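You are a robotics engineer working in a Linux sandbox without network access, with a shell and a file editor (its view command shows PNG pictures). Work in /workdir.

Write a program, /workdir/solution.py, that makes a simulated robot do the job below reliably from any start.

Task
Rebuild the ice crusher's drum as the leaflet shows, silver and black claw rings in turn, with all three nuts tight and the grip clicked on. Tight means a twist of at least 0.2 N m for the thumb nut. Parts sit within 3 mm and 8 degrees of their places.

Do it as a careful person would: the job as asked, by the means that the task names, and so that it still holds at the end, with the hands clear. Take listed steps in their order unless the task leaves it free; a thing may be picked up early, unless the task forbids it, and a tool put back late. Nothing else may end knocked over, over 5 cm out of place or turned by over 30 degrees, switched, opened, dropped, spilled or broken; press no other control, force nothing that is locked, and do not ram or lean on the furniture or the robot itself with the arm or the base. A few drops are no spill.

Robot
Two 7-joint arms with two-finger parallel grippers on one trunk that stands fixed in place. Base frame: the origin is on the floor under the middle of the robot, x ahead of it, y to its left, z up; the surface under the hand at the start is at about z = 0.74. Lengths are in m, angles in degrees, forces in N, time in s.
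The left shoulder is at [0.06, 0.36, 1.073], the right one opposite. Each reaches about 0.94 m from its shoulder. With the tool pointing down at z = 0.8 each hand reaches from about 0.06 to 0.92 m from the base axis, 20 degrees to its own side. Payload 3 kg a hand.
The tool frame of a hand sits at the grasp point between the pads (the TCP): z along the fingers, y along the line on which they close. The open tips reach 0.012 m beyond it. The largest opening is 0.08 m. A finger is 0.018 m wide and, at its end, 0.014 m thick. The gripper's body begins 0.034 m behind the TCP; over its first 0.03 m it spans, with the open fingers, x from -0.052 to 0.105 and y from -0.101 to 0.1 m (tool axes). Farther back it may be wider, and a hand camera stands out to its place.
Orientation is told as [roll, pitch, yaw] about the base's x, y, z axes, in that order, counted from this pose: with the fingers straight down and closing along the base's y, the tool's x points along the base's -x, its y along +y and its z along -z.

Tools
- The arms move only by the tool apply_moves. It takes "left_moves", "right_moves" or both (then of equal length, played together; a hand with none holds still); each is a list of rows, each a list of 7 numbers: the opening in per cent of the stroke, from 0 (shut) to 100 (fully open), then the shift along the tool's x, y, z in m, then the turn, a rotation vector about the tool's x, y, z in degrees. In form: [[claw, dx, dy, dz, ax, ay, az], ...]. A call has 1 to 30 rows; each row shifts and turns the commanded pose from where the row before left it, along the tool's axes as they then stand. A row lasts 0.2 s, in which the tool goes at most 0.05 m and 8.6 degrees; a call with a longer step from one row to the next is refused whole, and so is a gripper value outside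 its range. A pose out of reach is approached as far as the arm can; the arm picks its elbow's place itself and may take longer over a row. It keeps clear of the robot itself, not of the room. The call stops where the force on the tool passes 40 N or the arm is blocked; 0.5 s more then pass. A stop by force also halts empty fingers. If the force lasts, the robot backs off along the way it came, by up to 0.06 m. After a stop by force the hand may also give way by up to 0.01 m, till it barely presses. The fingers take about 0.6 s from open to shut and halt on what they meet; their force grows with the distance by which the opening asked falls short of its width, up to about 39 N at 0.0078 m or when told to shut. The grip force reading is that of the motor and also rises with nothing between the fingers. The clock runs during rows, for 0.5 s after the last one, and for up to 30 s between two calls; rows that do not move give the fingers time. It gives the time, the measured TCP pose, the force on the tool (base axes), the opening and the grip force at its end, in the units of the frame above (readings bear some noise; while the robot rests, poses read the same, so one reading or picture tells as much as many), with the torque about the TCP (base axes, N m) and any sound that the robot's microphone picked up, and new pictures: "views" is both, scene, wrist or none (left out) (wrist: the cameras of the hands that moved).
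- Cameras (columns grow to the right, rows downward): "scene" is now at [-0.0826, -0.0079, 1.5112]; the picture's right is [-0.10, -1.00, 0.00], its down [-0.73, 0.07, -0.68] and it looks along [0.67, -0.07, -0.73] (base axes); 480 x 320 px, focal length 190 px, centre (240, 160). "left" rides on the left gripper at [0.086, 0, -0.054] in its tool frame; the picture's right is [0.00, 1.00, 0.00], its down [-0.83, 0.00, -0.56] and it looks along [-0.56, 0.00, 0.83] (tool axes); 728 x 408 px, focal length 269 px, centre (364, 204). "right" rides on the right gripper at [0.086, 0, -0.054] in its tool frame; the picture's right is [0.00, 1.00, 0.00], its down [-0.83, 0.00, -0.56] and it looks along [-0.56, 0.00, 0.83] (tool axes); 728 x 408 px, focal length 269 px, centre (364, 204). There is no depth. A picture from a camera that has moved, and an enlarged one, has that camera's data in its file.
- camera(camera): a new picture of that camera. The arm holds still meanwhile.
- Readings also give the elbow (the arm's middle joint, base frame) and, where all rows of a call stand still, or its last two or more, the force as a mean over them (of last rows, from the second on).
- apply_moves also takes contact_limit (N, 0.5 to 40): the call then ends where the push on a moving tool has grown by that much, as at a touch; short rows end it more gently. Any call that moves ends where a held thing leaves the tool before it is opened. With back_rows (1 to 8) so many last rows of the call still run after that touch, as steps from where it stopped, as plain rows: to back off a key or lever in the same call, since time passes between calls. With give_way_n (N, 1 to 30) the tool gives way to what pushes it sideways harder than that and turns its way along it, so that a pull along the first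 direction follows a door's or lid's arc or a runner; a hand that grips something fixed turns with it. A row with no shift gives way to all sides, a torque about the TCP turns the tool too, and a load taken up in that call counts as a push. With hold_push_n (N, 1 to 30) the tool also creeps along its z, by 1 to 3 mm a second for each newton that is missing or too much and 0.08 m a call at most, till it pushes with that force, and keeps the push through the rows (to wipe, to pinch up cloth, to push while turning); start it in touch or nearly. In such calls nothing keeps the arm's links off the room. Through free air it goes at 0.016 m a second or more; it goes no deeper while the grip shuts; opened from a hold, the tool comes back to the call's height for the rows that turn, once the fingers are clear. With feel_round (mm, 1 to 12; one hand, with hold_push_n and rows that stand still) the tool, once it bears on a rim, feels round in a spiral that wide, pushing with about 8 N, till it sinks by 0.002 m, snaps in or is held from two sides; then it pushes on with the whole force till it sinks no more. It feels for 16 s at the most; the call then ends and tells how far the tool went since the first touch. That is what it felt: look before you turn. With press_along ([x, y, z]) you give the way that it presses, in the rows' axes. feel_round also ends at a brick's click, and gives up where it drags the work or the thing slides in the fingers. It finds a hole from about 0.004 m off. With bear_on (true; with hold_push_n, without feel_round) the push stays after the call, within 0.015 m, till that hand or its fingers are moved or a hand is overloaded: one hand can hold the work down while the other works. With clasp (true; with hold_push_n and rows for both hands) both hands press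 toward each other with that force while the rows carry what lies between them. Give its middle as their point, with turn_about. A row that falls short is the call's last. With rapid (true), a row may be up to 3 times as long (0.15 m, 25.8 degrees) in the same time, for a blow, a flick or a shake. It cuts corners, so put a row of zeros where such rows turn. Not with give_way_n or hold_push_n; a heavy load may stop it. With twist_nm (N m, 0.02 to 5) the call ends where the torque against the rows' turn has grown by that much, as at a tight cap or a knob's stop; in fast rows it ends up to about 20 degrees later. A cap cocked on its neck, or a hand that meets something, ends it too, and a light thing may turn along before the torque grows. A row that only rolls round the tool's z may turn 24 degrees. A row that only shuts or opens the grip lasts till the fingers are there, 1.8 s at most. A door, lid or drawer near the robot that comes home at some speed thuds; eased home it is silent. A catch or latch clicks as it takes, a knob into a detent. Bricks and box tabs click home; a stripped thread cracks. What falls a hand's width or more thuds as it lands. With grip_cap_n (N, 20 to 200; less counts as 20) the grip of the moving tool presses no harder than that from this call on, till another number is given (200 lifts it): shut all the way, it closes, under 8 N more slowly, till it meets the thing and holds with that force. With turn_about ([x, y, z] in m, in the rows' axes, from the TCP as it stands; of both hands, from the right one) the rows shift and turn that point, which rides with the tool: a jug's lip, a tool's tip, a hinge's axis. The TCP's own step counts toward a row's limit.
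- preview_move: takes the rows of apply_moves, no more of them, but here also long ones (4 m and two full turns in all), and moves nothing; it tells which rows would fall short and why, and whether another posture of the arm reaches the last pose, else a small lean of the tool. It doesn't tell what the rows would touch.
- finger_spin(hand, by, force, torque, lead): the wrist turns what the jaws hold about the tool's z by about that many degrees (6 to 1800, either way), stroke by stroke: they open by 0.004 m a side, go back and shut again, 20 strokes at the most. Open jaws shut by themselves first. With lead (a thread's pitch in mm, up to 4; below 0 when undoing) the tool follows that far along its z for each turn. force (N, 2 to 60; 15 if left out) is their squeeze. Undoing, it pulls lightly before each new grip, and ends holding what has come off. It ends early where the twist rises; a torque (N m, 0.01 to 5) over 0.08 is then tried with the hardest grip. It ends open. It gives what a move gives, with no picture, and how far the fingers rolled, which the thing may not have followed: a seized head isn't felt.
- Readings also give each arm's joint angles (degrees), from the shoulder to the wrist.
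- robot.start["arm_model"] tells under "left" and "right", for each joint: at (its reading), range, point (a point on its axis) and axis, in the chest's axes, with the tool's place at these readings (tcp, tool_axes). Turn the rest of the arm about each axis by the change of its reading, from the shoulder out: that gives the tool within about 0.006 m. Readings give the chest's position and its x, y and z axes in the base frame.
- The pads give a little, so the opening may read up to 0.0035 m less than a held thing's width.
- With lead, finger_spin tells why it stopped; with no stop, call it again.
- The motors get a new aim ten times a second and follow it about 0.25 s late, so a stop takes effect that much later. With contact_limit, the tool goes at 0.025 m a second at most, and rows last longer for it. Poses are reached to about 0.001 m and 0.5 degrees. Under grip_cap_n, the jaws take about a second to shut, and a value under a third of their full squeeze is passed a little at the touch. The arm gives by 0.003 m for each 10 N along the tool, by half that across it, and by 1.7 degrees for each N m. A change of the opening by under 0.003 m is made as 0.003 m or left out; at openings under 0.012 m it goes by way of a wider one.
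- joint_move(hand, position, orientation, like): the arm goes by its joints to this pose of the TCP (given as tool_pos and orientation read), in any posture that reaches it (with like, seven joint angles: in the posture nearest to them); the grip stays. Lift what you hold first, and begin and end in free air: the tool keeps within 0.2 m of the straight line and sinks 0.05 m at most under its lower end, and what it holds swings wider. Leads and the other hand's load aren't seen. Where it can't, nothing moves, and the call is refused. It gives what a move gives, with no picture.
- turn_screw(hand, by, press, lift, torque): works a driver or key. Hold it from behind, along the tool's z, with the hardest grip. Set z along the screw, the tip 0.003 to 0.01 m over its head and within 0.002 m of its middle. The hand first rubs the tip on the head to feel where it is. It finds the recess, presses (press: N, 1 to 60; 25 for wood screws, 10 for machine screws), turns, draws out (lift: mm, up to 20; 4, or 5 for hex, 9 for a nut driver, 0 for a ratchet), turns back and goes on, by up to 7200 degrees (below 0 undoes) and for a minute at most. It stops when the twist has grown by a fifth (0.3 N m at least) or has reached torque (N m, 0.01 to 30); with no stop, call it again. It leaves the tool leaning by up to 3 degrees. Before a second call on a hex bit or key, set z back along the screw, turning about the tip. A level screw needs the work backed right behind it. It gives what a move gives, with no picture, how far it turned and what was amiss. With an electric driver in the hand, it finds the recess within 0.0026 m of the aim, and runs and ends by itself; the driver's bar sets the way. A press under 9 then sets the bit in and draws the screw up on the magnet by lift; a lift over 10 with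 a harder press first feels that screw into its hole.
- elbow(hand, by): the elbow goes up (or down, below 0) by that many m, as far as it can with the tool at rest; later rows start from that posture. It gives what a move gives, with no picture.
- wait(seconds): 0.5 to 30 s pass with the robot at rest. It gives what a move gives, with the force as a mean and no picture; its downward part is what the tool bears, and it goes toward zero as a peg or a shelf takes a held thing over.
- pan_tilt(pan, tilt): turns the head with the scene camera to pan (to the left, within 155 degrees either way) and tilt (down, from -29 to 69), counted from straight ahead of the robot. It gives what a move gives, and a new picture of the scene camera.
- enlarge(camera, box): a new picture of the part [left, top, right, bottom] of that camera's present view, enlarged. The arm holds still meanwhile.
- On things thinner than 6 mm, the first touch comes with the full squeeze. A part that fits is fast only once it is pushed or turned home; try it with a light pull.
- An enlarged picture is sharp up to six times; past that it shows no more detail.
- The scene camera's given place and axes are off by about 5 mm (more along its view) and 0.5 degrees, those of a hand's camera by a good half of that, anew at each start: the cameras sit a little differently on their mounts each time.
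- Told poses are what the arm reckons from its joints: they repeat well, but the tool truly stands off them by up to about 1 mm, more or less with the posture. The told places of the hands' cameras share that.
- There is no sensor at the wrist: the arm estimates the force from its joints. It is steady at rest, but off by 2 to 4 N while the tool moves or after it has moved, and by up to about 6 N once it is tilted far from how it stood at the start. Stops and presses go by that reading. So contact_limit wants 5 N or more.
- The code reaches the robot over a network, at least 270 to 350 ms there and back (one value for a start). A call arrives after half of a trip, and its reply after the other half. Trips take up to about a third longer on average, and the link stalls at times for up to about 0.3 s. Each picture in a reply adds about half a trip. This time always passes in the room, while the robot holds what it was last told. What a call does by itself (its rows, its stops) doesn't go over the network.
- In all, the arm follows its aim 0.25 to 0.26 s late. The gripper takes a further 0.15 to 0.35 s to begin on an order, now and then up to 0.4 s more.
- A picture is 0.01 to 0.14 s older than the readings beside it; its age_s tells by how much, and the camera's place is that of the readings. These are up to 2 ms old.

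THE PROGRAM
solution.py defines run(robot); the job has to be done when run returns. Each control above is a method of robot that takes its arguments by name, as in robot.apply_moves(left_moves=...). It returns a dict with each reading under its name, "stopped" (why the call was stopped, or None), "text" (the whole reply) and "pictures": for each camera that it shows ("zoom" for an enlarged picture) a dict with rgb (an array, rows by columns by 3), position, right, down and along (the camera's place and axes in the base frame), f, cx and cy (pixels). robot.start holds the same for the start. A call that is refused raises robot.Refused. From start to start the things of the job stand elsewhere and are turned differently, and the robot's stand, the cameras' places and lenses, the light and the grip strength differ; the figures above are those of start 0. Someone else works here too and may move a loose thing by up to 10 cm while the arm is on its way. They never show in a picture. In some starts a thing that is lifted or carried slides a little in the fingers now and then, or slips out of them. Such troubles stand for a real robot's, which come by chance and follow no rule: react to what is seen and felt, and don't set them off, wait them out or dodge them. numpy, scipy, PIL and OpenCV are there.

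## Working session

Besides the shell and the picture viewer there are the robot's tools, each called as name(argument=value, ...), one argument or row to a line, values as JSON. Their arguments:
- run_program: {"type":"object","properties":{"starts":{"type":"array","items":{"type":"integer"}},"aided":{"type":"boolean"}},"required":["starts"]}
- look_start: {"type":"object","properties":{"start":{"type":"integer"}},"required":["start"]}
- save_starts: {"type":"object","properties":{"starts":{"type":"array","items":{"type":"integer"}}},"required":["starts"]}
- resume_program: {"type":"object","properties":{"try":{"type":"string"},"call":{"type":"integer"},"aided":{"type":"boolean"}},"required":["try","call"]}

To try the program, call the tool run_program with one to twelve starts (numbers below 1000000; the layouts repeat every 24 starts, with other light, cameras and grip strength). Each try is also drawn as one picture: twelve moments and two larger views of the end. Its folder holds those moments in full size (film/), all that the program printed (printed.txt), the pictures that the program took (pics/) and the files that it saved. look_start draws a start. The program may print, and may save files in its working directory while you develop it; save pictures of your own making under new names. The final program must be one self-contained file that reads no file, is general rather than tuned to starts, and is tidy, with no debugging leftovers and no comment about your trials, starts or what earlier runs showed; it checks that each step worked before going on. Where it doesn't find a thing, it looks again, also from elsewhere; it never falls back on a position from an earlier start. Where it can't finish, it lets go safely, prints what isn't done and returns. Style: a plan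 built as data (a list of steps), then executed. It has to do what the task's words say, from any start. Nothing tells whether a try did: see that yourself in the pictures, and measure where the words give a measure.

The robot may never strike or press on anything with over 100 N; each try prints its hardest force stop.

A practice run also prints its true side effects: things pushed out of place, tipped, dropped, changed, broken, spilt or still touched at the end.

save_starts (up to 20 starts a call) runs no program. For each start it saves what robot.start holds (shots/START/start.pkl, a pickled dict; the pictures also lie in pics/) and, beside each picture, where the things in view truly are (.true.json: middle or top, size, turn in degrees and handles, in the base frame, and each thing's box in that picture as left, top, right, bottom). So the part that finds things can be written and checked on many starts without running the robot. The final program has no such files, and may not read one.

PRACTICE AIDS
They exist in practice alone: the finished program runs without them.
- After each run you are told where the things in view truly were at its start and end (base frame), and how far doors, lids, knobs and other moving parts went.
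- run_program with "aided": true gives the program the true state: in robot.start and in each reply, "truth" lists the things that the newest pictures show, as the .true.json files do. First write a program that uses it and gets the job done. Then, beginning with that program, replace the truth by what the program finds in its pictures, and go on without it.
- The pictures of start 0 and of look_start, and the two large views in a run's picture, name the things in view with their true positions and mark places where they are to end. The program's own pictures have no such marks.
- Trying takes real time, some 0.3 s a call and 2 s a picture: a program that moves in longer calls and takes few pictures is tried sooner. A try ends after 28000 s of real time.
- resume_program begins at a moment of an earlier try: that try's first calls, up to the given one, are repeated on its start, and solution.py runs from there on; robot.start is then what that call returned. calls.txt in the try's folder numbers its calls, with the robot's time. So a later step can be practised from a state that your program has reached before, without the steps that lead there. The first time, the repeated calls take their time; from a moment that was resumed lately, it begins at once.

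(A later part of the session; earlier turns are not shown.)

```bash
cd /workdir && wc -l src/*.py && cat src/a_geom.py src/b_vision.py
```

```text
  218 src/a_geom.py
  166 src/b_vision.py
   69 src/c_parts.py
   51 src/c_parts_dev.py
  277 src/d_hand.py
  299 src/e_find.py
   91 src/f_grasp.py
  681 src/g_job.py
   12 src/h_run.py
 1864 total
import heapq
import re
from contextlib import suppress
from functools import cached_property, lru_cache
from itertools import islice, product
from typing import NamedTuple

import cv2
import numpy as np
from scipy.ndimage import binary_closing
from scipy.optimize import least_squares
from scipy.sparse.csgraph import connected_components
from scipy.spatial import cKDTree
from scipy.spatial.transform import Rotation

MM = 0.001
SHARP = np.cos(np.radians(22))
UP = np.array([0.0, 0.0, 1.0])


# ---------------------------------------------------------------- poses

def unit(v):
    v = np.asarray(v, float)
    return v / np.maximum(np.linalg.norm(v, axis=-1, keepdims=True), 1e-12)


def pose(rot=None, at=(0, 0, 0)):
    T = np.eye(4)
    if rot is not None:
        T[:3, :3] = rot
    T[:3, 3] = at
    return T


def shift(x=0.0, y=0.0, z=0.0):
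    return pose(at=(x, y, z))


def turn(axis, degrees):
    return pose(Rotation.from_euler(axis, degrees, degrees=True).as_matrix())


def about(at, T):
    return shift(*at) @ T @ shift(*np.negative(at))


def inv(T):
    return pose(T[:3, :3].T, -T[:3, :3].T @ T[:3, 3])


def put(T, points):
    return np.asarray(points, float) @ T[:3, :3].T + T[:3, 3]


def rotvec(R):
    return Rotation.from_matrix(R[:3, :3]).as_rotvec()


def nudged(T, step):
    """T shifted by step[:3] and turned by step[3:] about its own origin, in the outer axes."""
    return pose(Rotation.from_rotvec(step[3:6]).as_matrix() @ T[:3, :3], T[:3, 3] + step[:3])


def gap(T, S):
    """The step that takes S to T."""
    return np.r_[T[:3, 3] - S[:3, 3], rotvec(T[:3, :3] @ S[:3, :3].T)]


def apart(T, S):
    """Distance in m and angle in degrees between two poses."""
    step = gap(T, S)
    return np.linalg.norm(step[:3]), np.degrees(np.linalg.norm(step[3:]))


def angle(a, b):
    return np.degrees(np.arccos(np.clip(unit(a) @ unit(b), -1, 1)))


def heading(v):
    return np.degrees(np.arctan2(v[1], v[0]))


def wrap(degrees, period=360.0):
    return (degrees + period / 2) % period - period / 2


def scattered(points, count):
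    """Indices of so many points, spread as far apart as can be."""
    chosen, distance = [], np.linalg.norm(points - points.mean(0), axis=1)
    for _ in range(count):
        chosen.append(distance.argmax())
        distance = np.minimum(distance, np.linalg.norm(points - points[chosen[-1]], axis=1))
    return np.array(chosen)


def spread(shift_mm, tilt, spin=None, rise_mm=None):
    """Standard deviations of a pose, from mm and degrees."""
    rise_mm = shift_mm if rise_mm is None else rise_mm
    spin = tilt if spin is None else spin
    return np.r_[np.array([shift_mm, shift_mm, rise_mm]) * MM, np.radians([tilt, tilt, spin])]


# ---------------------------------------------------------------- shapes (drawn in mm)

def ngon(radius, sides=40, phase=0.0, at=(0, 0)):
    a = np.radians(phase + np.arange(sides) * 360.0 / sides)
    return np.c_[np.cos(a), np.sin(a)] * radius + at


def rounded(corners):
    """Outline through corners (x, y, radius), counter-clockwise."""
    corners, points = np.array(corners, float), []
    for before, here, after in zip(np.roll(corners, 1, 0), corners, np.roll(corners, -1, 0)):
        a, b, radius = unit(before[:2] - here[:2]), unit(after[:2] - here[:2]), here[2]
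        if radius == 0:
            points.append(here[:2])
            continue
        half = np.arccos(a @ b) / 2
        centre = here[:2] + unit(a + b) * radius / np.sin(half)
        first, last = (heading(here[:2] + d * radius / np.tan(half) - centre) for d in (a, b))
        arc = np.radians(first + np.linspace(0, 1, 8) * wrap(last - first))
        points += list(centre + radius * np.c_[np.cos(arc), np.sin(arc)])
    return np.array(points)


def box(x0, x1, y0, y1, radius=0):
    return rounded([(x1, y0, radius), (x1, y1, radius), (x0, y1, radius), (x0, y0, radius)])


def prism(outline, z0, z1):
    return [(z0, np.array(outline, float)), (z1, np.array(outline, float))]


def lathe(profile, sides=40, phase=0.0, at=(0, 0)):
    return [(z, ngon(radius, sides, phase, at)) for z, radius in profile]


class Shape:
    """A rigid part: lofted solids less lofted holes. It knows its edges and what it fills."""

    def __init__(self, solids, holes=(), cell=0.4, spacing=0.8, blank=()):
        self.cell = cell * MM
        corners = np.vstack([np.c_[o, np.full(len(o), z)] for s in [*solids, *blank] for z, o in s]) * MM
        self.low, self.high = corners.min(0), corners.max(0)
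        self.middle = (self.low + self.high) / 2
        self.radius = np.linalg.norm(corners - self.middle, axis=1).max()
        self.origin = self.low - 2 * self.cell
        self.grid = np.zeros(np.ceil((self.high - self.origin) / self.cell).astype(int)[::-1] + 3, np.uint8)
        for lofts, value in ((solids, 1), (blank, 1), (holes, 0)):
            for loft in lofts:
                self._paint(loft, value)
        rows = np.vstack([self._edges(s, 1, spacing) for s in solids] + [self._edges(h, -1, spacing) for h in holes])
        points, normals = rows[:, :3] * MM, rows[:, 6:12].reshape(-1, 2, 3)
        outside = ~self.fills(points + unit(normals.sum(1)) * 1.8 * self.cell)
        rows = rows[outside]
        self.points, self.tangents = rows[:, :3] * MM, rows[:, 3:6]
        self.sides = rows[:, 6:12].reshape(-1, 2, 3)
        self.sharp = (self.sides[:, 0] * self.sides[:, 1]).sum(1) < SHARP
        self.core = self.grid
        for axis in range(3):
            self.core = self.core & np.roll(self.core, 1, axis) & np.roll(self.core, -1, axis)
        stride = max(1, round(2.0 / cell))
        self.bulk = np.argwhere(self.core[::stride, ::stride, ::stride])[:, ::-1] * stride * self.cell + self.origin

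    def _paint(self, loft, value):
        for k in range(len(self.grid)):
            z = (self.origin[2] + k * self.cell) / MM
            for (z0, a), (z1, b) in zip(loft, loft[1:]):
                if z0 <= z <= z1 and z1 > z0:
                    outline = ((a + (b - a) * (z - z0) / (z1 - z0)) * MM - self.origin[:2]) / self.cell
                    cv2.fillPoly(self.grid[k], [np.round(outline * 16).astype(np.int32)], value, shift=4)

    @staticmethod
    def _edges(loft, sign, spacing):
        """Rows of point, tangent and the normals of the two faces that meet there."""
        levels = np.array([np.c_[o, np.full(len(o), z)] for z, o in loft])
        ahead = np.roll(levels, -1, 1)
        faces = sign * unit(np.cross(ahead[:-1] - levels[:-1], levels[1:] - levels[:-1]))
        cap = np.broadcast_to(UP, levels[:1].shape)
        bands = np.concatenate([-cap, faces, cap])
        starts, ends, left, right = (np.vstack([a.reshape(-1, 3), b.reshape(-1, 3)]) for a, b in (
            (levels, levels[:-1]), (ahead, levels[1:]), (bands[:-1], faces), (bands[1:], np.roll(faces, 1, 1))))
        counts = np.maximum(1, np.round(np.linalg.norm(ends - starts, axis=1) / spacing)).astype(int)
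        edge = np.repeat(np.arange(len(counts)), counts)
        along = np.concatenate([(np.arange(n) + 0.5) / n for n in counts])[:, None]
        run = (ends - starts)[edge]
        rows = np.c_[starts[edge] + along * run, unit(run), left[edge], right[edge]]
        return rows if sign > 0 else rows[(left * right).sum(1)[edge] < SHARP]

    def corners(self, margin):
        return np.stack(np.meshgrid(*zip(self.low - margin, self.high + margin)), -1).reshape(-1, 3)

    def fills(self, points, grid=None):
        grid = self.grid if grid is None else grid
        index = np.rint((points - self.origin) / self.cell).astype(np.int32)
        index = np.clip(index, 0, np.array(grid.shape[::-1]) - 1)
        return grid[index[..., 2], index[..., 1], index[..., 0]] > 0

    def hides(self, points, eye):
        """Which of the points this shape hides from the eye; all in its own frame."""
        rays = unit(eye - points)
        safe = np.where(np.abs(rays) < 1e-9, 1e-9, rays)
        a, b = (self.low - points) / safe, (self.high - points) / safe
        near, far = np.maximum(np.minimum(a, b).max(1), self.cell), np.maximum(a, b).min(1)
        hidden, hit = np.zeros(len(points), bool), far > near
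        if hit.any():
            steps = int(min(110, (far - near)[hit].max() / self.cell / 1.5 + 2))
            depth = near[hit, None] + (far - near)[hit, None] * np.linspace(0, 1, steps)
            hidden[hit] = self.fills(points[hit, None] + rays[hit, None] * depth[..., None], self.core).any(1)
        return hidden

    def outline(self, eye):
        """Indices of the edge points that show from the eye."""
        facing = (self.sides * unit(eye - self.points)[:, None]).sum(2)
        front = facing > 0
        shown = np.flatnonzero((front[:, 0] != front[:, 1]) | (self.sharp & front.all(1)))
        return shown[~self.hides(self.points[shown] + unit(self.sides[shown].sum(1)) * self.cell / 2, eye)]


# ---------------------------------------------------------------- pictures and edge fitting

def sample(image, pixels):
    flat = pixels.reshape(len(pixels), -1, 2).astype(np.float32)
    values = cv2.remap(image, flat, None, cv2.INTER_LINEAR, borderMode=cv2.BORDER_REPLICATE)
    return values.reshape(*pixels.shape[:-1], -1)


def edge_field(image, blur):
    """Cosine and sine of twice the edges' normal direction, of length 1 on a clear edge and 0 on none."""
    dx, dy = (cv2.Sobel(image, cv2.CV_32F, *order, scale=1 / 8) for order in ((1, 0), (0, 1)))
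    power = cv2.GaussianBlur((dx * dx + dy * dy).sum(2), (0, 0), 1.0)
    field = np.dstack([(dx * dx - dy * dy).sum(2), 2 * (dx * dy).sum(2)]) / (power + 12)[..., None]
    return cv2.GaussianBlur(field, (0, 0), blur)


class View:
    """A picture with its camera's pose, and the known things (shape, pose) that may block it."""

    def __init__(self, picture, mount=np.eye(4), blocks=()):
        axes = np.stack([picture["right"], picture["down"], picture["along"]], 1)
        self.told = pose(Rotation.from_matrix(axes).as_matrix(), picture["position"])
        self.camera = self.told @ mount
        self.f, self.centre = picture["f"], np.array([picture["cx"], picture["cy"]]) - 0.5
        self.rgb = np.ascontiguousarray(picture["rgb"])
        self.size = np.array(self.rgb.shape[1::-1])
        self.blocks = list(blocks)

    @property
    def eye(self):
        return self.camera[:3, 3]

    @cached_property
    def colours(self):
        """log2 of red to green, blue to green, and green, counted from the colour of the blue mat."""
        rgb = self.rgb.astype(np.float32) + 2
        red, green, blue = rgb.transpose(2, 0, 1)
        bluish = rgb[(blue > 1.15 * red) & (blue > green) & (green > 1.05 * red) & (green > 50)]
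        tones = np.log2(rgb / np.median(bluish if len(bluish) > 2000 else rgb.reshape(-1, 3), axis=0))
        return (tones[..., [0, 2, 1]] - tones[..., 1:2] * [1, 1, 0]).astype(np.float32)

    def project(self, points):
        local = put(inv(self.camera), points)
        return local[..., :2] / np.maximum(local[..., 2:], 1e-3) * self.f + self.centre

    def within(self, pixels, margin=3):
        return ((pixels >= margin) & (pixels < self.size - margin)).all(-1)

    def blocked(self, points, blocks=()):
        hidden = np.zeros(len(points), bool)
        for shape, T in [*self.blocks, *blocks]:
            back = inv(T)
            hidden |= shape.hides(put(back, points), put(back, self.eye))
        return hidden

    @lru_cache(maxsize=12)
    def smooth(self, blur):
        return cv2.GaussianBlur(np.sqrt(self.rgb.astype(np.float32) + 8) * 16, (0, 0), blur)

    @lru_cache(maxsize=12)
    def grain(self, blur):
        return edge_field(self.smooth(0.7), blur)


class Edges:
    """The edge points of a posed shape in one view, each with the picture's edges found across it."""

    def __init__(self, shape, T, view, reach, blocks=(), most=500):
        index = shape.outline(put(inv(T), view.eye))
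        self.whole = max(len(index), 1)
        index = index[view.within(view.project(put(T, shape.points[index])))]
        stride = max(1.0, len(index) / most)
        index = index[np.arange(0, len(index) - 0.5, stride).astype(int)]
        index = index[~view.blocked(put(T, shape.points[index]), blocks)]
        points, tangents = put(T, shape.points[index]), shape.tangents[index] @ T[:3, :3].T
        pixels = view.project(points)
        run = (view.project(points + tangents * 0.1 * MM) - pixels) / (0.1 * MM)
        self.scale = view.f / np.linalg.norm(put(T, shape.middle) - view.eye)
        keep = np.linalg.norm(run, axis=1) > 0.25 * self.scale
        self.view, self.index, self.points = view, index[keep], shape.points[index[keep]]
        self.seen = len(self.index) * stride / self.whole
        self.pixels, along = pixels[keep], unit(run[keep])
        self.normals = along[:, ::-1] * [1, -1]
        self.found = self._search(along, max(reach * self.scale, 2.0)) if keep.any() else np.zeros((0, 1))

    def _search(self, along, reach):
        step = max(0.5, reach / 20)
        across = np.arange(-np.ceil(reach / step) - 3, np.ceil(reach / step) + 3.5) * step
        lengthwise = np.array([-1.0, -0.5, 0.0, 0.5, 1.0]) * np.clip(0.5 * MM * self.scale, 1.0, 4.0)
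        spots = (self.pixels[:, None, None] + self.normals[:, None, None] * across[None, :, None, None]
                 + along[:, None, None] * lengthwise[None, None, :, None])
        strips = sample(self.view.smooth(0.7 if step < 0.9 else 1.3), spots)
        lines = strips.mean(2)
        slope = np.linalg.norm(lines[:, 2:] - lines[:, :-2], axis=2) / (2 * step)
        askew = np.linalg.norm(strips[:, 1:-1, 3:].mean(2) - strips[:, 1:-1, :2].mean(2), axis=2) / (1.5 * lengthwise[-1])
        a, b, c = slope[:, :-2], slope[:, 1:-1], slope[:, 2:]
        width = 2 * int(3 / step) + 1
        nearby = cv2.dilate(b, np.ones((1, width), np.uint8))
        peak = (b >= a) & (b > c) & (b > 1.6) & (b > 0.5 * nearby) & (b > 1.5 * askew[:, 1:-1])
        where = across[2:-2] + step * 0.5 * (a - c) / np.minimum(a - 2 * b + c, -1e-6)
        order = np.argsort(-np.where(peak, b, 0), axis=1)[:, :4]
        take = lambda values: np.take_along_axis(values, order, 1)
        self.strength = take(b)
        return np.where(take(peak), take(where), 1e4)

    def misses(self, T):
        """Distance (px) to the nearest edge found, its weight, and its derivative by the pose."""
        view, points = self.view, put(T, self.points)
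        local = put(inv(view.camera), points)
        depth = np.maximum(local[:, 2:], 1e-3)
        moved = ((local[:, :2] / depth * view.f + view.centre - self.pixels) * self.normals).sum(1)
        misses = self.found - moved[:, None]
        rows, best = np.arange(len(points)), np.abs(misses).argmin(1)
        slope = np.c_[self.normals, -(self.normals * local[:, :2] / depth).sum(1)] * view.f / depth
        slope = slope @ view.camera[:3, :3].T
        weight = np.clip(self.strength[rows, best] / 6.0, 0.2, 1.0) if len(rows) else np.zeros(0)
        return misses[rows, best], weight, np.c_[slope, np.cross(points - T[:3, 3], slope)]


def aligned(shape, T, views, ranges, blocks=(), step=1.0):
    """T shifted, by up to the ranges (mm) along the outer axes, to where the views show its edges best."""
    axes = [np.linspace(-r, r, 2 * int(np.ceil(r / step)) + 1) for r in ranges]
    shifts = np.stack(np.meshgrid(*axes), -1).reshape(-1, 3) * MM
    merit = -0.02 * ((shifts / (np.array(ranges) * MM + 1e-9)) ** 2).sum(1)
    for view in views:
        edges = Edges(shape, T, view, 0, blocks, 90)
        if len(edges.pixels):
            middle = put(T, shape.middle)
            moves = view.project(middle + shifts) - view.project(middle)
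            field = sample(view.grain(max(0.5, round(step * MM * edges.scale) / 2)), edges.pixels[:, None] + moves)
            nx, ny = edges.normals.T[..., None]
            merit += (field[..., 0] * (nx * nx - ny * ny) + field[..., 1] * 2 * nx * ny).mean(0) / len(views)
    return shift(*shifts[merit.argmax()]) @ T


class Fit:
    """A shape's pose fitted to views.

    score is the share of its shown edges that the pictures bear out, with the weakest direction counting half.
    """

    def __init__(self, shape, start, views, doubt, reaches=(3.0, 1.5, 0.7, 0.4), blocks=(), prior=None, most=500):
        self.shape, self.pose, self.views = shape, start.copy(), views
        prior = start if prior is None else prior
        pull = np.diag(1 / np.asarray(doubt) ** 2) if np.ndim(doubt) == 1 else np.linalg.inv(doubt)
        self.information = pull
        for reach in reaches:
            self.edges = [Edges(shape, self.pose, view, reach * MM, blocks, most) for view in views]
            for shrink in (1.0, 0.8, 0.6, 0.5, 0.4):
                matrix, push = pull.copy(), pull @ gap(prior, self.pose)
                for edges in self.edges:
                    miss, weight, slope = edges.misses(self.pose)
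                    band = max(reach * MM * edges.scale * shrink, 1.2)
                    weight = weight * np.clip(1 - (miss / band) ** 2, 0, 1) ** 2 / (band * 0.6) ** 2
                    weight *= min(1.0, 150 / max(len(miss), 1))
                    matrix += slope.T @ (slope * weight[:, None])
                    push += slope.T @ (weight * miss)
                self.pose = nudged(self.pose, np.linalg.solve(matrix, push))
                self.information = matrix
        hits = np.concatenate([np.abs(e.misses(self.pose)[0]) < max(1.0, 0.22 * MM * e.scale) for e in self.edges])
        across = (np.vstack([e.normals for e in self.edges]) @ ngon(1, 16)[:8].T) ** 4
        shares = across[hits].sum(0) / np.maximum(across.sum(0), 6)
        self.score = (shares.mean() + shares.min()) / 2
        self.seen = max(e.seen for e in self.edges)
```

```bash
cd /workdir && cat src/c_parts.py src/d_hand.py
```

```text
# ---------------------------------------------------------------- the parts

def ring_shape(phase):
    claw = np.array([(6.25, 11.45), (7.95, 19.6), (3.1, 29.0), (-8.25, 33.2), (-5.2, 24.6), (-5.85, 10.8)])
    star = np.vstack([claw @ turn("z", phase + a)[:2, :2].T for a in range(0, 360, 60)])
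    return Shape([prism(star, 0, 5), lathe([(5, 13.05), (13.4, 13.05), (14, 12.45)])],
                 [lathe([(0, 9.4), (0.8, 8.5), (14, 8.5)], 6, 30)])


def rod_holes(x, top):
    return [lathe([(0, 5.4), (0.8, 4.6), (top, 4.6)], at=(x, y)) for y in (-30, 30)]


def comb_shape():
    tooth = rounded([(-8, 15.8, 0), (-30.7, 4, 1), (-30.7, -3.9, 1), (-8, -9.7, 0)])
    return Shape([prism(box(-8, 8, -38, 38, 6.1), 0, 14), prism(tooth, 6.9, 11.6)], rod_holes(0, 14))


def plate_shape():
    half = [(56, 39, 6.2), (38, 39, 4.2), (38, 20, 4.2), (-20, 20, 10)]
    outline = rounded(half + [(x, -y, r) for x, y, r in half[::-1]])
    return Shape([prism(outline, 0, 10)], rod_holes(47, 10) + [lathe([(0, 10.3), (10, 10.3)])])


def bush_shape():
    return Shape([lathe([(-9, 9), (-8, 10), (0, 10)]), lathe([(0, 14), (13, 14)])],
                 [lathe([(-9, 7.3), (-8.1, 6.4), (13, 6.4)])])


def nut_shape():
    return Shape([lathe([(0, 12.6), (1.1, 13.7), (10.9, 13.7), (12, 12.6)])], [lathe([(0, 4.35), (12, 4.35)])])


def crank_shape():
    arm = rounded([(-9, 7.2, 0), (-89.6, 8.9, 8.1), (-89.6, -8.9, 8.1), (-9, -7.2, 0)])
    return Shape([prism(arm, 0, 9), lathe([(0, 12), (18, 12)]), lathe([(9, 4), (27.3, 4), (29.7, 2.5)], at=(-80, 0))],
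                 [lathe([(0, 6.37), (18, 6.37)], 4, 45)])


def grip_shape():
    return Shape([lathe([(0, 9), (4, 11), (34, 11), (40, 8)])], [lathe([(0, 5.3), (1, 4.3), (22, 4.3)])])


def base_shape():
    rods = [lathe([(0, 4), (103.8, 4), (105.5, 3)], at=(47, y)) for y in (-30, 30)]
    shaft = [lathe([(0, 8.1), (82, 8.1), (84, 6.65)], 6, 30), lathe([(84, 6), (106.8, 6), (107.8, 5)]),
             lathe([(107.8, 5.87), (125.4, 5.87)], 4, 45), lathe([(125.4, 4), (135.8, 4), (137.5, 3)])]
    return Shape([prism(box(-54.8, 69.7, -49.6, 49.6, 1.5), -14, 0), *rods, *shaft], cell=0.6)


def pads_shape(opening):
    """Both finger ends, drawn with z along the closing line."""
    side = rounded([(8.8, -12, 4.6), (8.8, 5.45, 0), (-8.8, 5.45, 0), (-8.8, -12, 4.6)])
    slab = lambda outline, a, b: [prism(outline, *np.sort(sign * (opening / MM / 2 + np.array([a, b])))) for sign in (1, -1)]
    return Shape(slab(side, 0, 9.5) + slab(side, 9.5, 14.3), blank=slab(box(-10, 10, 5.2, 8), 8.5, 16))


def finger_shape(pad):
    """The finger on the tool's +y side, from its pad's face; with pad False, only what lies behind the pad."""
    stem = [(-36, box(-11, 11, 14, 26.5)), (-21, box(-11, 11, 14, 26.5)), (-5, box(-9.5, 9.5, 7.5, 15))]
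    end = [(-6, box(-9.4, 9.4, -0.5, 15)), (9, box(-9.4, 9.4, -0.5, 15)), (12.6, box(-7, 7, -0.5, 15))]
    return Shape([stem, end] if pad else [stem], cell=0.5, spacing=50)


FINGER, FINGER_STEM = finger_shape(True), finger_shape(False)
PADS_IN_TOOL = pose([[1, 0, 0], [0, 0, 1], [0, -1, 0]])
BASE = base_shape()


# ---------------------------------------------------------------- a hand

DOWN = pose(np.diag([-1.0, 1.0, -1.0]))
CAMERA_IN_TOOL = pose(Rotation.from_matrix([[0, -0.8268, -0.5625], [1, 0, 0], [0, -0.5625, 0.8268]]).as_matrix(),
                      (0.086, 0, -0.054))
STROKE = 0.08
FELL_SHORT = "it fell short"
EASY_JOINTS, EASY_SPANS = np.array([(0, 15, 0, 100, 0, 90, -45), (120, 90, 40, 65, 150, 70, 150)])


class Trouble(Exception):
    """A step did not go as it should."""


def upright(at, spin=0.0, lean=(0, 0, 0)):
    """A tool pose: pointing down, spun about the vertical, then leaned by a rotation vector (degrees)."""
    return pose(Rotation.from_rotvec(lean, degrees=True).as_matrix(), at) @ turn("z", spin) @ DOWN


def spin_and_lean(T):
    axis = np.cross(-UP, T[:3, 2])
    lean = unit(axis) * angle(-UP, T[:3, 2])
    level = Rotation.from_rotvec(-lean, degrees=True).as_matrix() @ T[:3, :3]
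    return heading(-level[:, 0]), lean


BODY = np.array([(-22, 22, -101, 101, -64, -34), (-32, 32, -104, 104, -130, -64), (-53, -22, -16, 16, -90, -44),
                 (22, 69, -22, 22, -110, -50), (69, 105, -22, 22, -110, -36), (-50, 50, -50, 50, -230, -110)]) * MM
FINGER_BOXES = np.array([(-9, 9, 0, 14.5, -6, 9), (-6, 6, 0, 14.5, 9, 12), (-10, 10, 7, 21, -14, -5),
                         (-11, 11, 10, 27, -36, -14)]) * MM
FINGER_END = np.array(list(product((-9, 9), (0, 14.5), (3, 11)))) * MM


def hand_boxes(opening):
    """The hand as boxes in its tool frame, each a lower and an upper corner."""
    finger = FINGER_BOXES + np.array([0, 0, 1, 1, 0, 0]) * opening / 2
    boxes = np.vstack([BODY, finger, finger[:, [0, 1, 3, 2, 4, 5]] * (1, 1, -1, -1, 1, 1)])
    return boxes[:, ::2], boxes[:, 1::2]


def clearance(tool, opening, points, sweep=0.0, far=0.02):
    """How far the points keep from a hand that has come so far along its axis; below 0 inside it."""
    low, high = hand_boxes(opening)
    low, local, room = low - (0, 0, sweep), put(inv(tool), points), far
    for group in (slice(0, len(BODY)), slice(len(BODY), None)):
        near = local[((local > low[group].min(0) - far) & (local < high[group].max(0) + far)).all(1), None]
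        beyond = np.maximum(low[group] - near, near - high[group])
        room = (np.linalg.norm(np.maximum(beyond, 0), axis=2) + np.minimum(beyond.max(2), 0)).min(initial=room)
    return room


def hand_points(opening):
    """Points on the faces of the gripper, in its tool frame."""
    faces = []
    for low, high in zip(*hand_boxes(opening)):
        spacing = 4 * MM if low[2] > -0.04 else 8 * MM
        axes = [np.linspace(a, b, int((b - a) / spacing) + 2) for a, b in zip(low, high)]
        grid = np.stack(np.meshgrid(*axes), -1).reshape(-1, 3)
        faces.append(grid[((grid == low) | (grid == high)).any(1) & (grid[:, 2] > -0.13)])
    return np.vstack(faces)


class Hand:
    """One arm with its gripper and camera."""

    def __init__(self, robot, side):
        self.robot, self.side = robot, side
        self.sign = 1 if side == "left" else -1
        self.chest, self.model = np.array(robot.start["chest position"]), robot.start["arm_model"][side]
        self.shoulder = self.chest + self.model["point"][0]
        self.rest, self.mount, self.clicked = upright((0.40, 0.42 * self.sign, 1.03)), np.eye(4), False
        self.load = None        # the part last taken, with its pose in the tool's frame
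        self.heights = []       # at which this hand's camera has seen the base
        self.offering = False   # whether it points sideways, toward the other hand
        self.read(robot.start)
        self.aim, self.opening = self.pose.copy(), STROKE
        picture = robot.start["pictures"][side]
        self.lens = {name: picture[name] for name in ("f", "cx", "cy")}
        self.frame = np.array(picture["rgb"].shape[1::-1])

    def call(self, control, **arguments):
        try:
            return getattr(self.robot, control)(**arguments)
        except self.robot.Refused as refusal:
            raise Trouble(f"{control} was refused: {refusal}") from None

    def read(self, reply):
        value = lambda name: reply[f"{self.side}_{name}"]
        self.reply = reply
        self.pose = pose(Rotation.from_euler("xyz", value("orientation"), degrees=True).as_matrix(),
                         value("tool_pos")) @ DOWN
        self.width, self.force = value("grip_width"), np.array(value("ft_force"))
        self.joints = np.array(value("joint angles"))
        self.clicked |= bool(re.search(r"heard:.*(snap|click)", reply["text"]))
        return reply

    @property
    def holding(self):
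        return self.opening == 0 and self.width > 4 * MM

    @property
    def carried(self):
        """Where the held part is."""
        return self.pose @ self.load.pose

    @property
    def parked(self):
        return apart(self.aim, self.rest)[0] < 0.02

    def unwound(self, T, bias=0.0):
        """T's spin, counted so that the wrist reaches it without passing its stop."""
        middle = heading(T[:3, 3] - self.shoulder) - 45 * self.sign + bias
        return middle + wrap(spin_and_lean(T)[0] - middle)

    def strain(self, T):
        """How near the wrist's stop this pose is: 0 in mid range, 1 at the stop."""
        return abs(self.unwound(T) - heading(T[:3, 3] - self.shoulder) + 45 * self.sign) / 164

    def stretch(self, T):
        """How near the end of the arm's reach this pose is: 0 well within it, 1 at the end."""
        return max(0.0, np.linalg.norm(put(T, (0, 0, -0.21)) - self.shoulder) - 0.77) / 0.038

    def effort(self, T):
        return self.strain(T) ** 2 + self.stretch(T) ** 2

    def tool_at(self, joints):
        turns = Rotation.from_rotvec(self.model["axis"] * (joints - self.model["at"])[:, None], degrees=True).as_matrix()
        T = shift(*self.chest)
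        for point, R in zip(self.model["point"], turns):
            T = T @ pose(R, point - R @ point)
        return T @ pose(np.transpose(self.model["tool_axes"]), self.model["tcp"])

    def posture(self, T):
        """The cost and the joint angles of the easiest way to hold this pose: elbow up, far from the stops."""
        def misfit(joints):
            return np.r_[gap(self.tool_at(joints), T) * np.repeat((200, 40), 3), ((joints - EASY_JOINTS) / EASY_SPANS) ** 2]

        fits = [least_squares(misfit, EASY_JOINTS + (0, 0, 0, 0, 0, 0, roll), bounds=np.transpose(self.model["range"]),
                              x_scale=30, ftol=1e-3, max_nfev=40) for roll in (-90, 90)]
        best = min(fits, key=lambda fit: fit.cost)
        return best.cost, best.x

    def path(self, goals, step, turn_step):
        """Poses from the present aim through the goals, with lean and spin changing evenly."""
        poses, spin = [self.aim], self.unwound(self.aim, self.sign * (self.joints[6] + 45) / 2)
        for goal in goals:
            distance, degrees = apart(poses[-1], goal)
            first = np.r_[poses[-1][:3, 3], spin, spin_and_lean(poses[-1])[1]]
            spin = self.unwound(goal) if degrees > 30 else spin + wrap(spin_and_lean(goal)[0] - spin)
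            change = np.r_[goal[:3, 3], spin, spin_and_lean(goal)[1]] - first
            swing = abs(change[3]) + np.linalg.norm(change[4:])
            for t in np.linspace(0, 1, int(np.ceil(max(distance / step, swing / turn_step) - 1e-6)) + 1)[1:]:
                now = first + t * change
                poses.append(upright(now[:3], now[3], now[4:]))
        return poses

    def rows(self, goals, step, turn_step):
        poses = self.path(goals, step, turn_step)
        changes = [inv(a) @ b for a, b in zip(poses, poses[1:])] or [np.eye(4)]
        return np.array([[100 * self.opening / STROKE, *T[:3, 3], *np.degrees(rotvec(T))] for T in changes]).tolist()

    def still(self, count):
        return [[100 * self.opening / STROKE] + [0.0] * 6] * count

    def reaches(self, *goals):
        """Whether the arm can follow this path from where it stands."""
        try:
            reply = self.robot.preview_move(**{self.side + "_moves": self.rows(goals, 0.3, 45)[:30]})
        except self.robot.Refused:
            return False
        return "every row is in reach" in reply["text"]

    def send(self, rows, **options):
        for first in range(0, len(rows), 30):
            reply = self.read(self.call("apply_moves", **{self.side + "_moves": rows[first:first + 30]}, **options))
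            if reply["stopped"]:
                break
        return reply["stopped"]

    def move(self, *goals, opening=None, step=0.04, settle=0, **options):
        """Go through the goals; returns why the move was stopped, or None."""
        if opening is not None:
            self.opening = float(np.clip(opening, 0, STROKE))
        for leg in [goals] if options else [goals, goals[-1:]]:
            stopped = self.send(self.rows(leg, step, 8.0) + self.still(settle), **options)
            distance, degrees = apart(self.pose, goals[-1])
            if not stopped and distance < 2.5 * MM and degrees < 2:
                self.aim = nudged(goals[-1], 0.25 * gap(self.pose, goals[-1]))
                return None
            self.aim = self.pose.copy()
            if stopped:
                return stopped
        return FELL_SHORT

    def sweep(self, *goals, opening=None):
        """A long move through free air, in stages with the elbow lifted after each; returns as move does."""
        poses = self.path(goals, 0.039, 7.8)
        turns = [angle(a[:3, 2], b[:3, 2]) + apart(a, b)[1] / 4 for a, b in zip(poses, poses[1:])]
        stages = np.cumsum([0, *turns]) // 34
        for stage in np.unique(stages):
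            stopped = self.move(*np.array(poses)[stages == stage], opening=opening, settle=1)
            if stopped and stopped != FELL_SHORT:
                break
            self.lift_elbow()
        return stopped

    def swing(self, goal, joints):
        """Go by the joints to this pose, in the posture nearest to these angles; returns as move does."""
        orientation = Rotation.from_matrix((goal @ DOWN)[:3, :3]).as_euler("xyz", degrees=True)
        reply = self.read(self.call("joint_move", hand=self.side, position=goal[:3, 3].tolist(),
                                    orientation=orientation.tolist(), like=joints.tolist()))
        self.aim = self.pose.copy()
        return reply["stopped"]

    def push(self, newtons, *goals, **options):
        """Press straight down with this force, for a moment or while going slowly through the goals."""
        self.send(self.rows(goals, 1 * MM, 1.0) if goals else self.still(8), hold_push_n=newtons,
                  press_along=(-UP @ self.pose[:3, :3]).tolist(), **options)
        self.aim = self.pose.copy()

    def spin(self, degrees, pitch, torque):
        """Turn the nut between the fingers along its thread; tells whether the twist ended that."""
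        reply = self.read(self.call("finger_spin", hand=self.side, by=degrees, force=40, torque=torque,
                                    lead=float(np.copysign(pitch / MM, degrees))))
        self.aim = self.pose.copy()
        self.opening = 0.0 if reply[self.side + "_finger_force"] > 10 else min(self.width, STROKE)
        return bool(re.search("twist|too hard", reply["stopped"] or ""))

    def lift_elbow(self):
        """Turning the wrist swings the elbow aside, where it could meet a wall or bring the shoulder to its stop."""
        outward = self.sign * (self.reply[self.side + "_elbow"][1] - self.shoulder[1])
        if outward > 0.07 or abs(self.joints[2]) > 25 and angle(self.pose[:3, 2], -UP) < 50:
            self.read(self.call("elbow", hand=self.side, by=0.25))

    def jaws(self, opening):
        self.opening = float(np.clip(opening, 0, STROKE))
        self.send(self.still(1))
        return self.width

    def fingers(self, finger=FINGER, tool=None):
        tool = self.pose if tool is None else tool
        return [(finger, tool @ turn("z", a) @ shift(y=self.width / 2)) for a in (0, 180)]

    def look(self, points=None, blocks=(), zoom=6.0):
        """A picture from the hand's camera, enlarged as far as it still holds the points."""
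        if points is None:
            picture = self.call("camera", camera=self.side)["pictures"][self.side]
        else:
            local = put(inv(self.pose @ CAMERA_IN_TOOL @ self.mount), points)
            pixels = local[:, :2] / np.maximum(local[:, 2:], 0.02) * self.lens["f"] + (self.lens["cx"], self.lens["cy"])
            low, high = np.clip(pixels.min(0), 0, self.frame), np.clip(pixels.max(0), 0, self.frame)
            half = self.frame / 2 * np.clip(((high - low) / self.frame).max(), 1 / zoom, 1)
            centre = np.clip((low + high) / 2, half, self.frame - half)
            corners = [int(round(v)) for v in (*(centre - half), *(centre + half))]
            picture = self.call("enlarge", camera=self.side, box=corners)["pictures"]["zoom"]
        view = View(picture, self.mount)
        view.tool = view.told @ inv(CAMERA_IN_TOOL)
        view.blocks = [*blocks, *self.fingers(tool=view.tool)]
        return view

    def look_at(self, shape, T, margin, blocks=()):
        return self.look(put(T, shape.corners(margin)), blocks)

    def calibrate(self):
        """Find how the camera truly sits on the hand from a picture of the finger ends; tells whether that worked."""
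        pads = pads_shape(self.jaws(0.036))
        self.mount = np.eye(4)
        view = self.look_at(pads, self.pose @ PADS_IN_TOOL, 10 * MM)
        view.camera, view.blocks = CAMERA_IN_TOOL, self.fingers(FINGER_STEM, np.eye(4))
        starts = [aligned(pads, shift(*CAMERA_IN_TOOL[:3, 2] * depth) @ PADS_IN_TOOL, [view], (12, 10, 0), step=0.5)
                  for depth in np.arange(-15, 16, 2.5) * MM]
        fit = max((Fit(pads, start, [view], spread(4, 0.3), (1.5, 0.7, 0.4), prior=PADS_IN_TOOL, most=300)
                   for start in starts), key=lambda f: f.score)
        self.mount = inv(CAMERA_IN_TOOL) @ PADS_IN_TOOL @ inv(fit.pose) @ CAMERA_IN_TOOL
        return fit.score > 0.55
```

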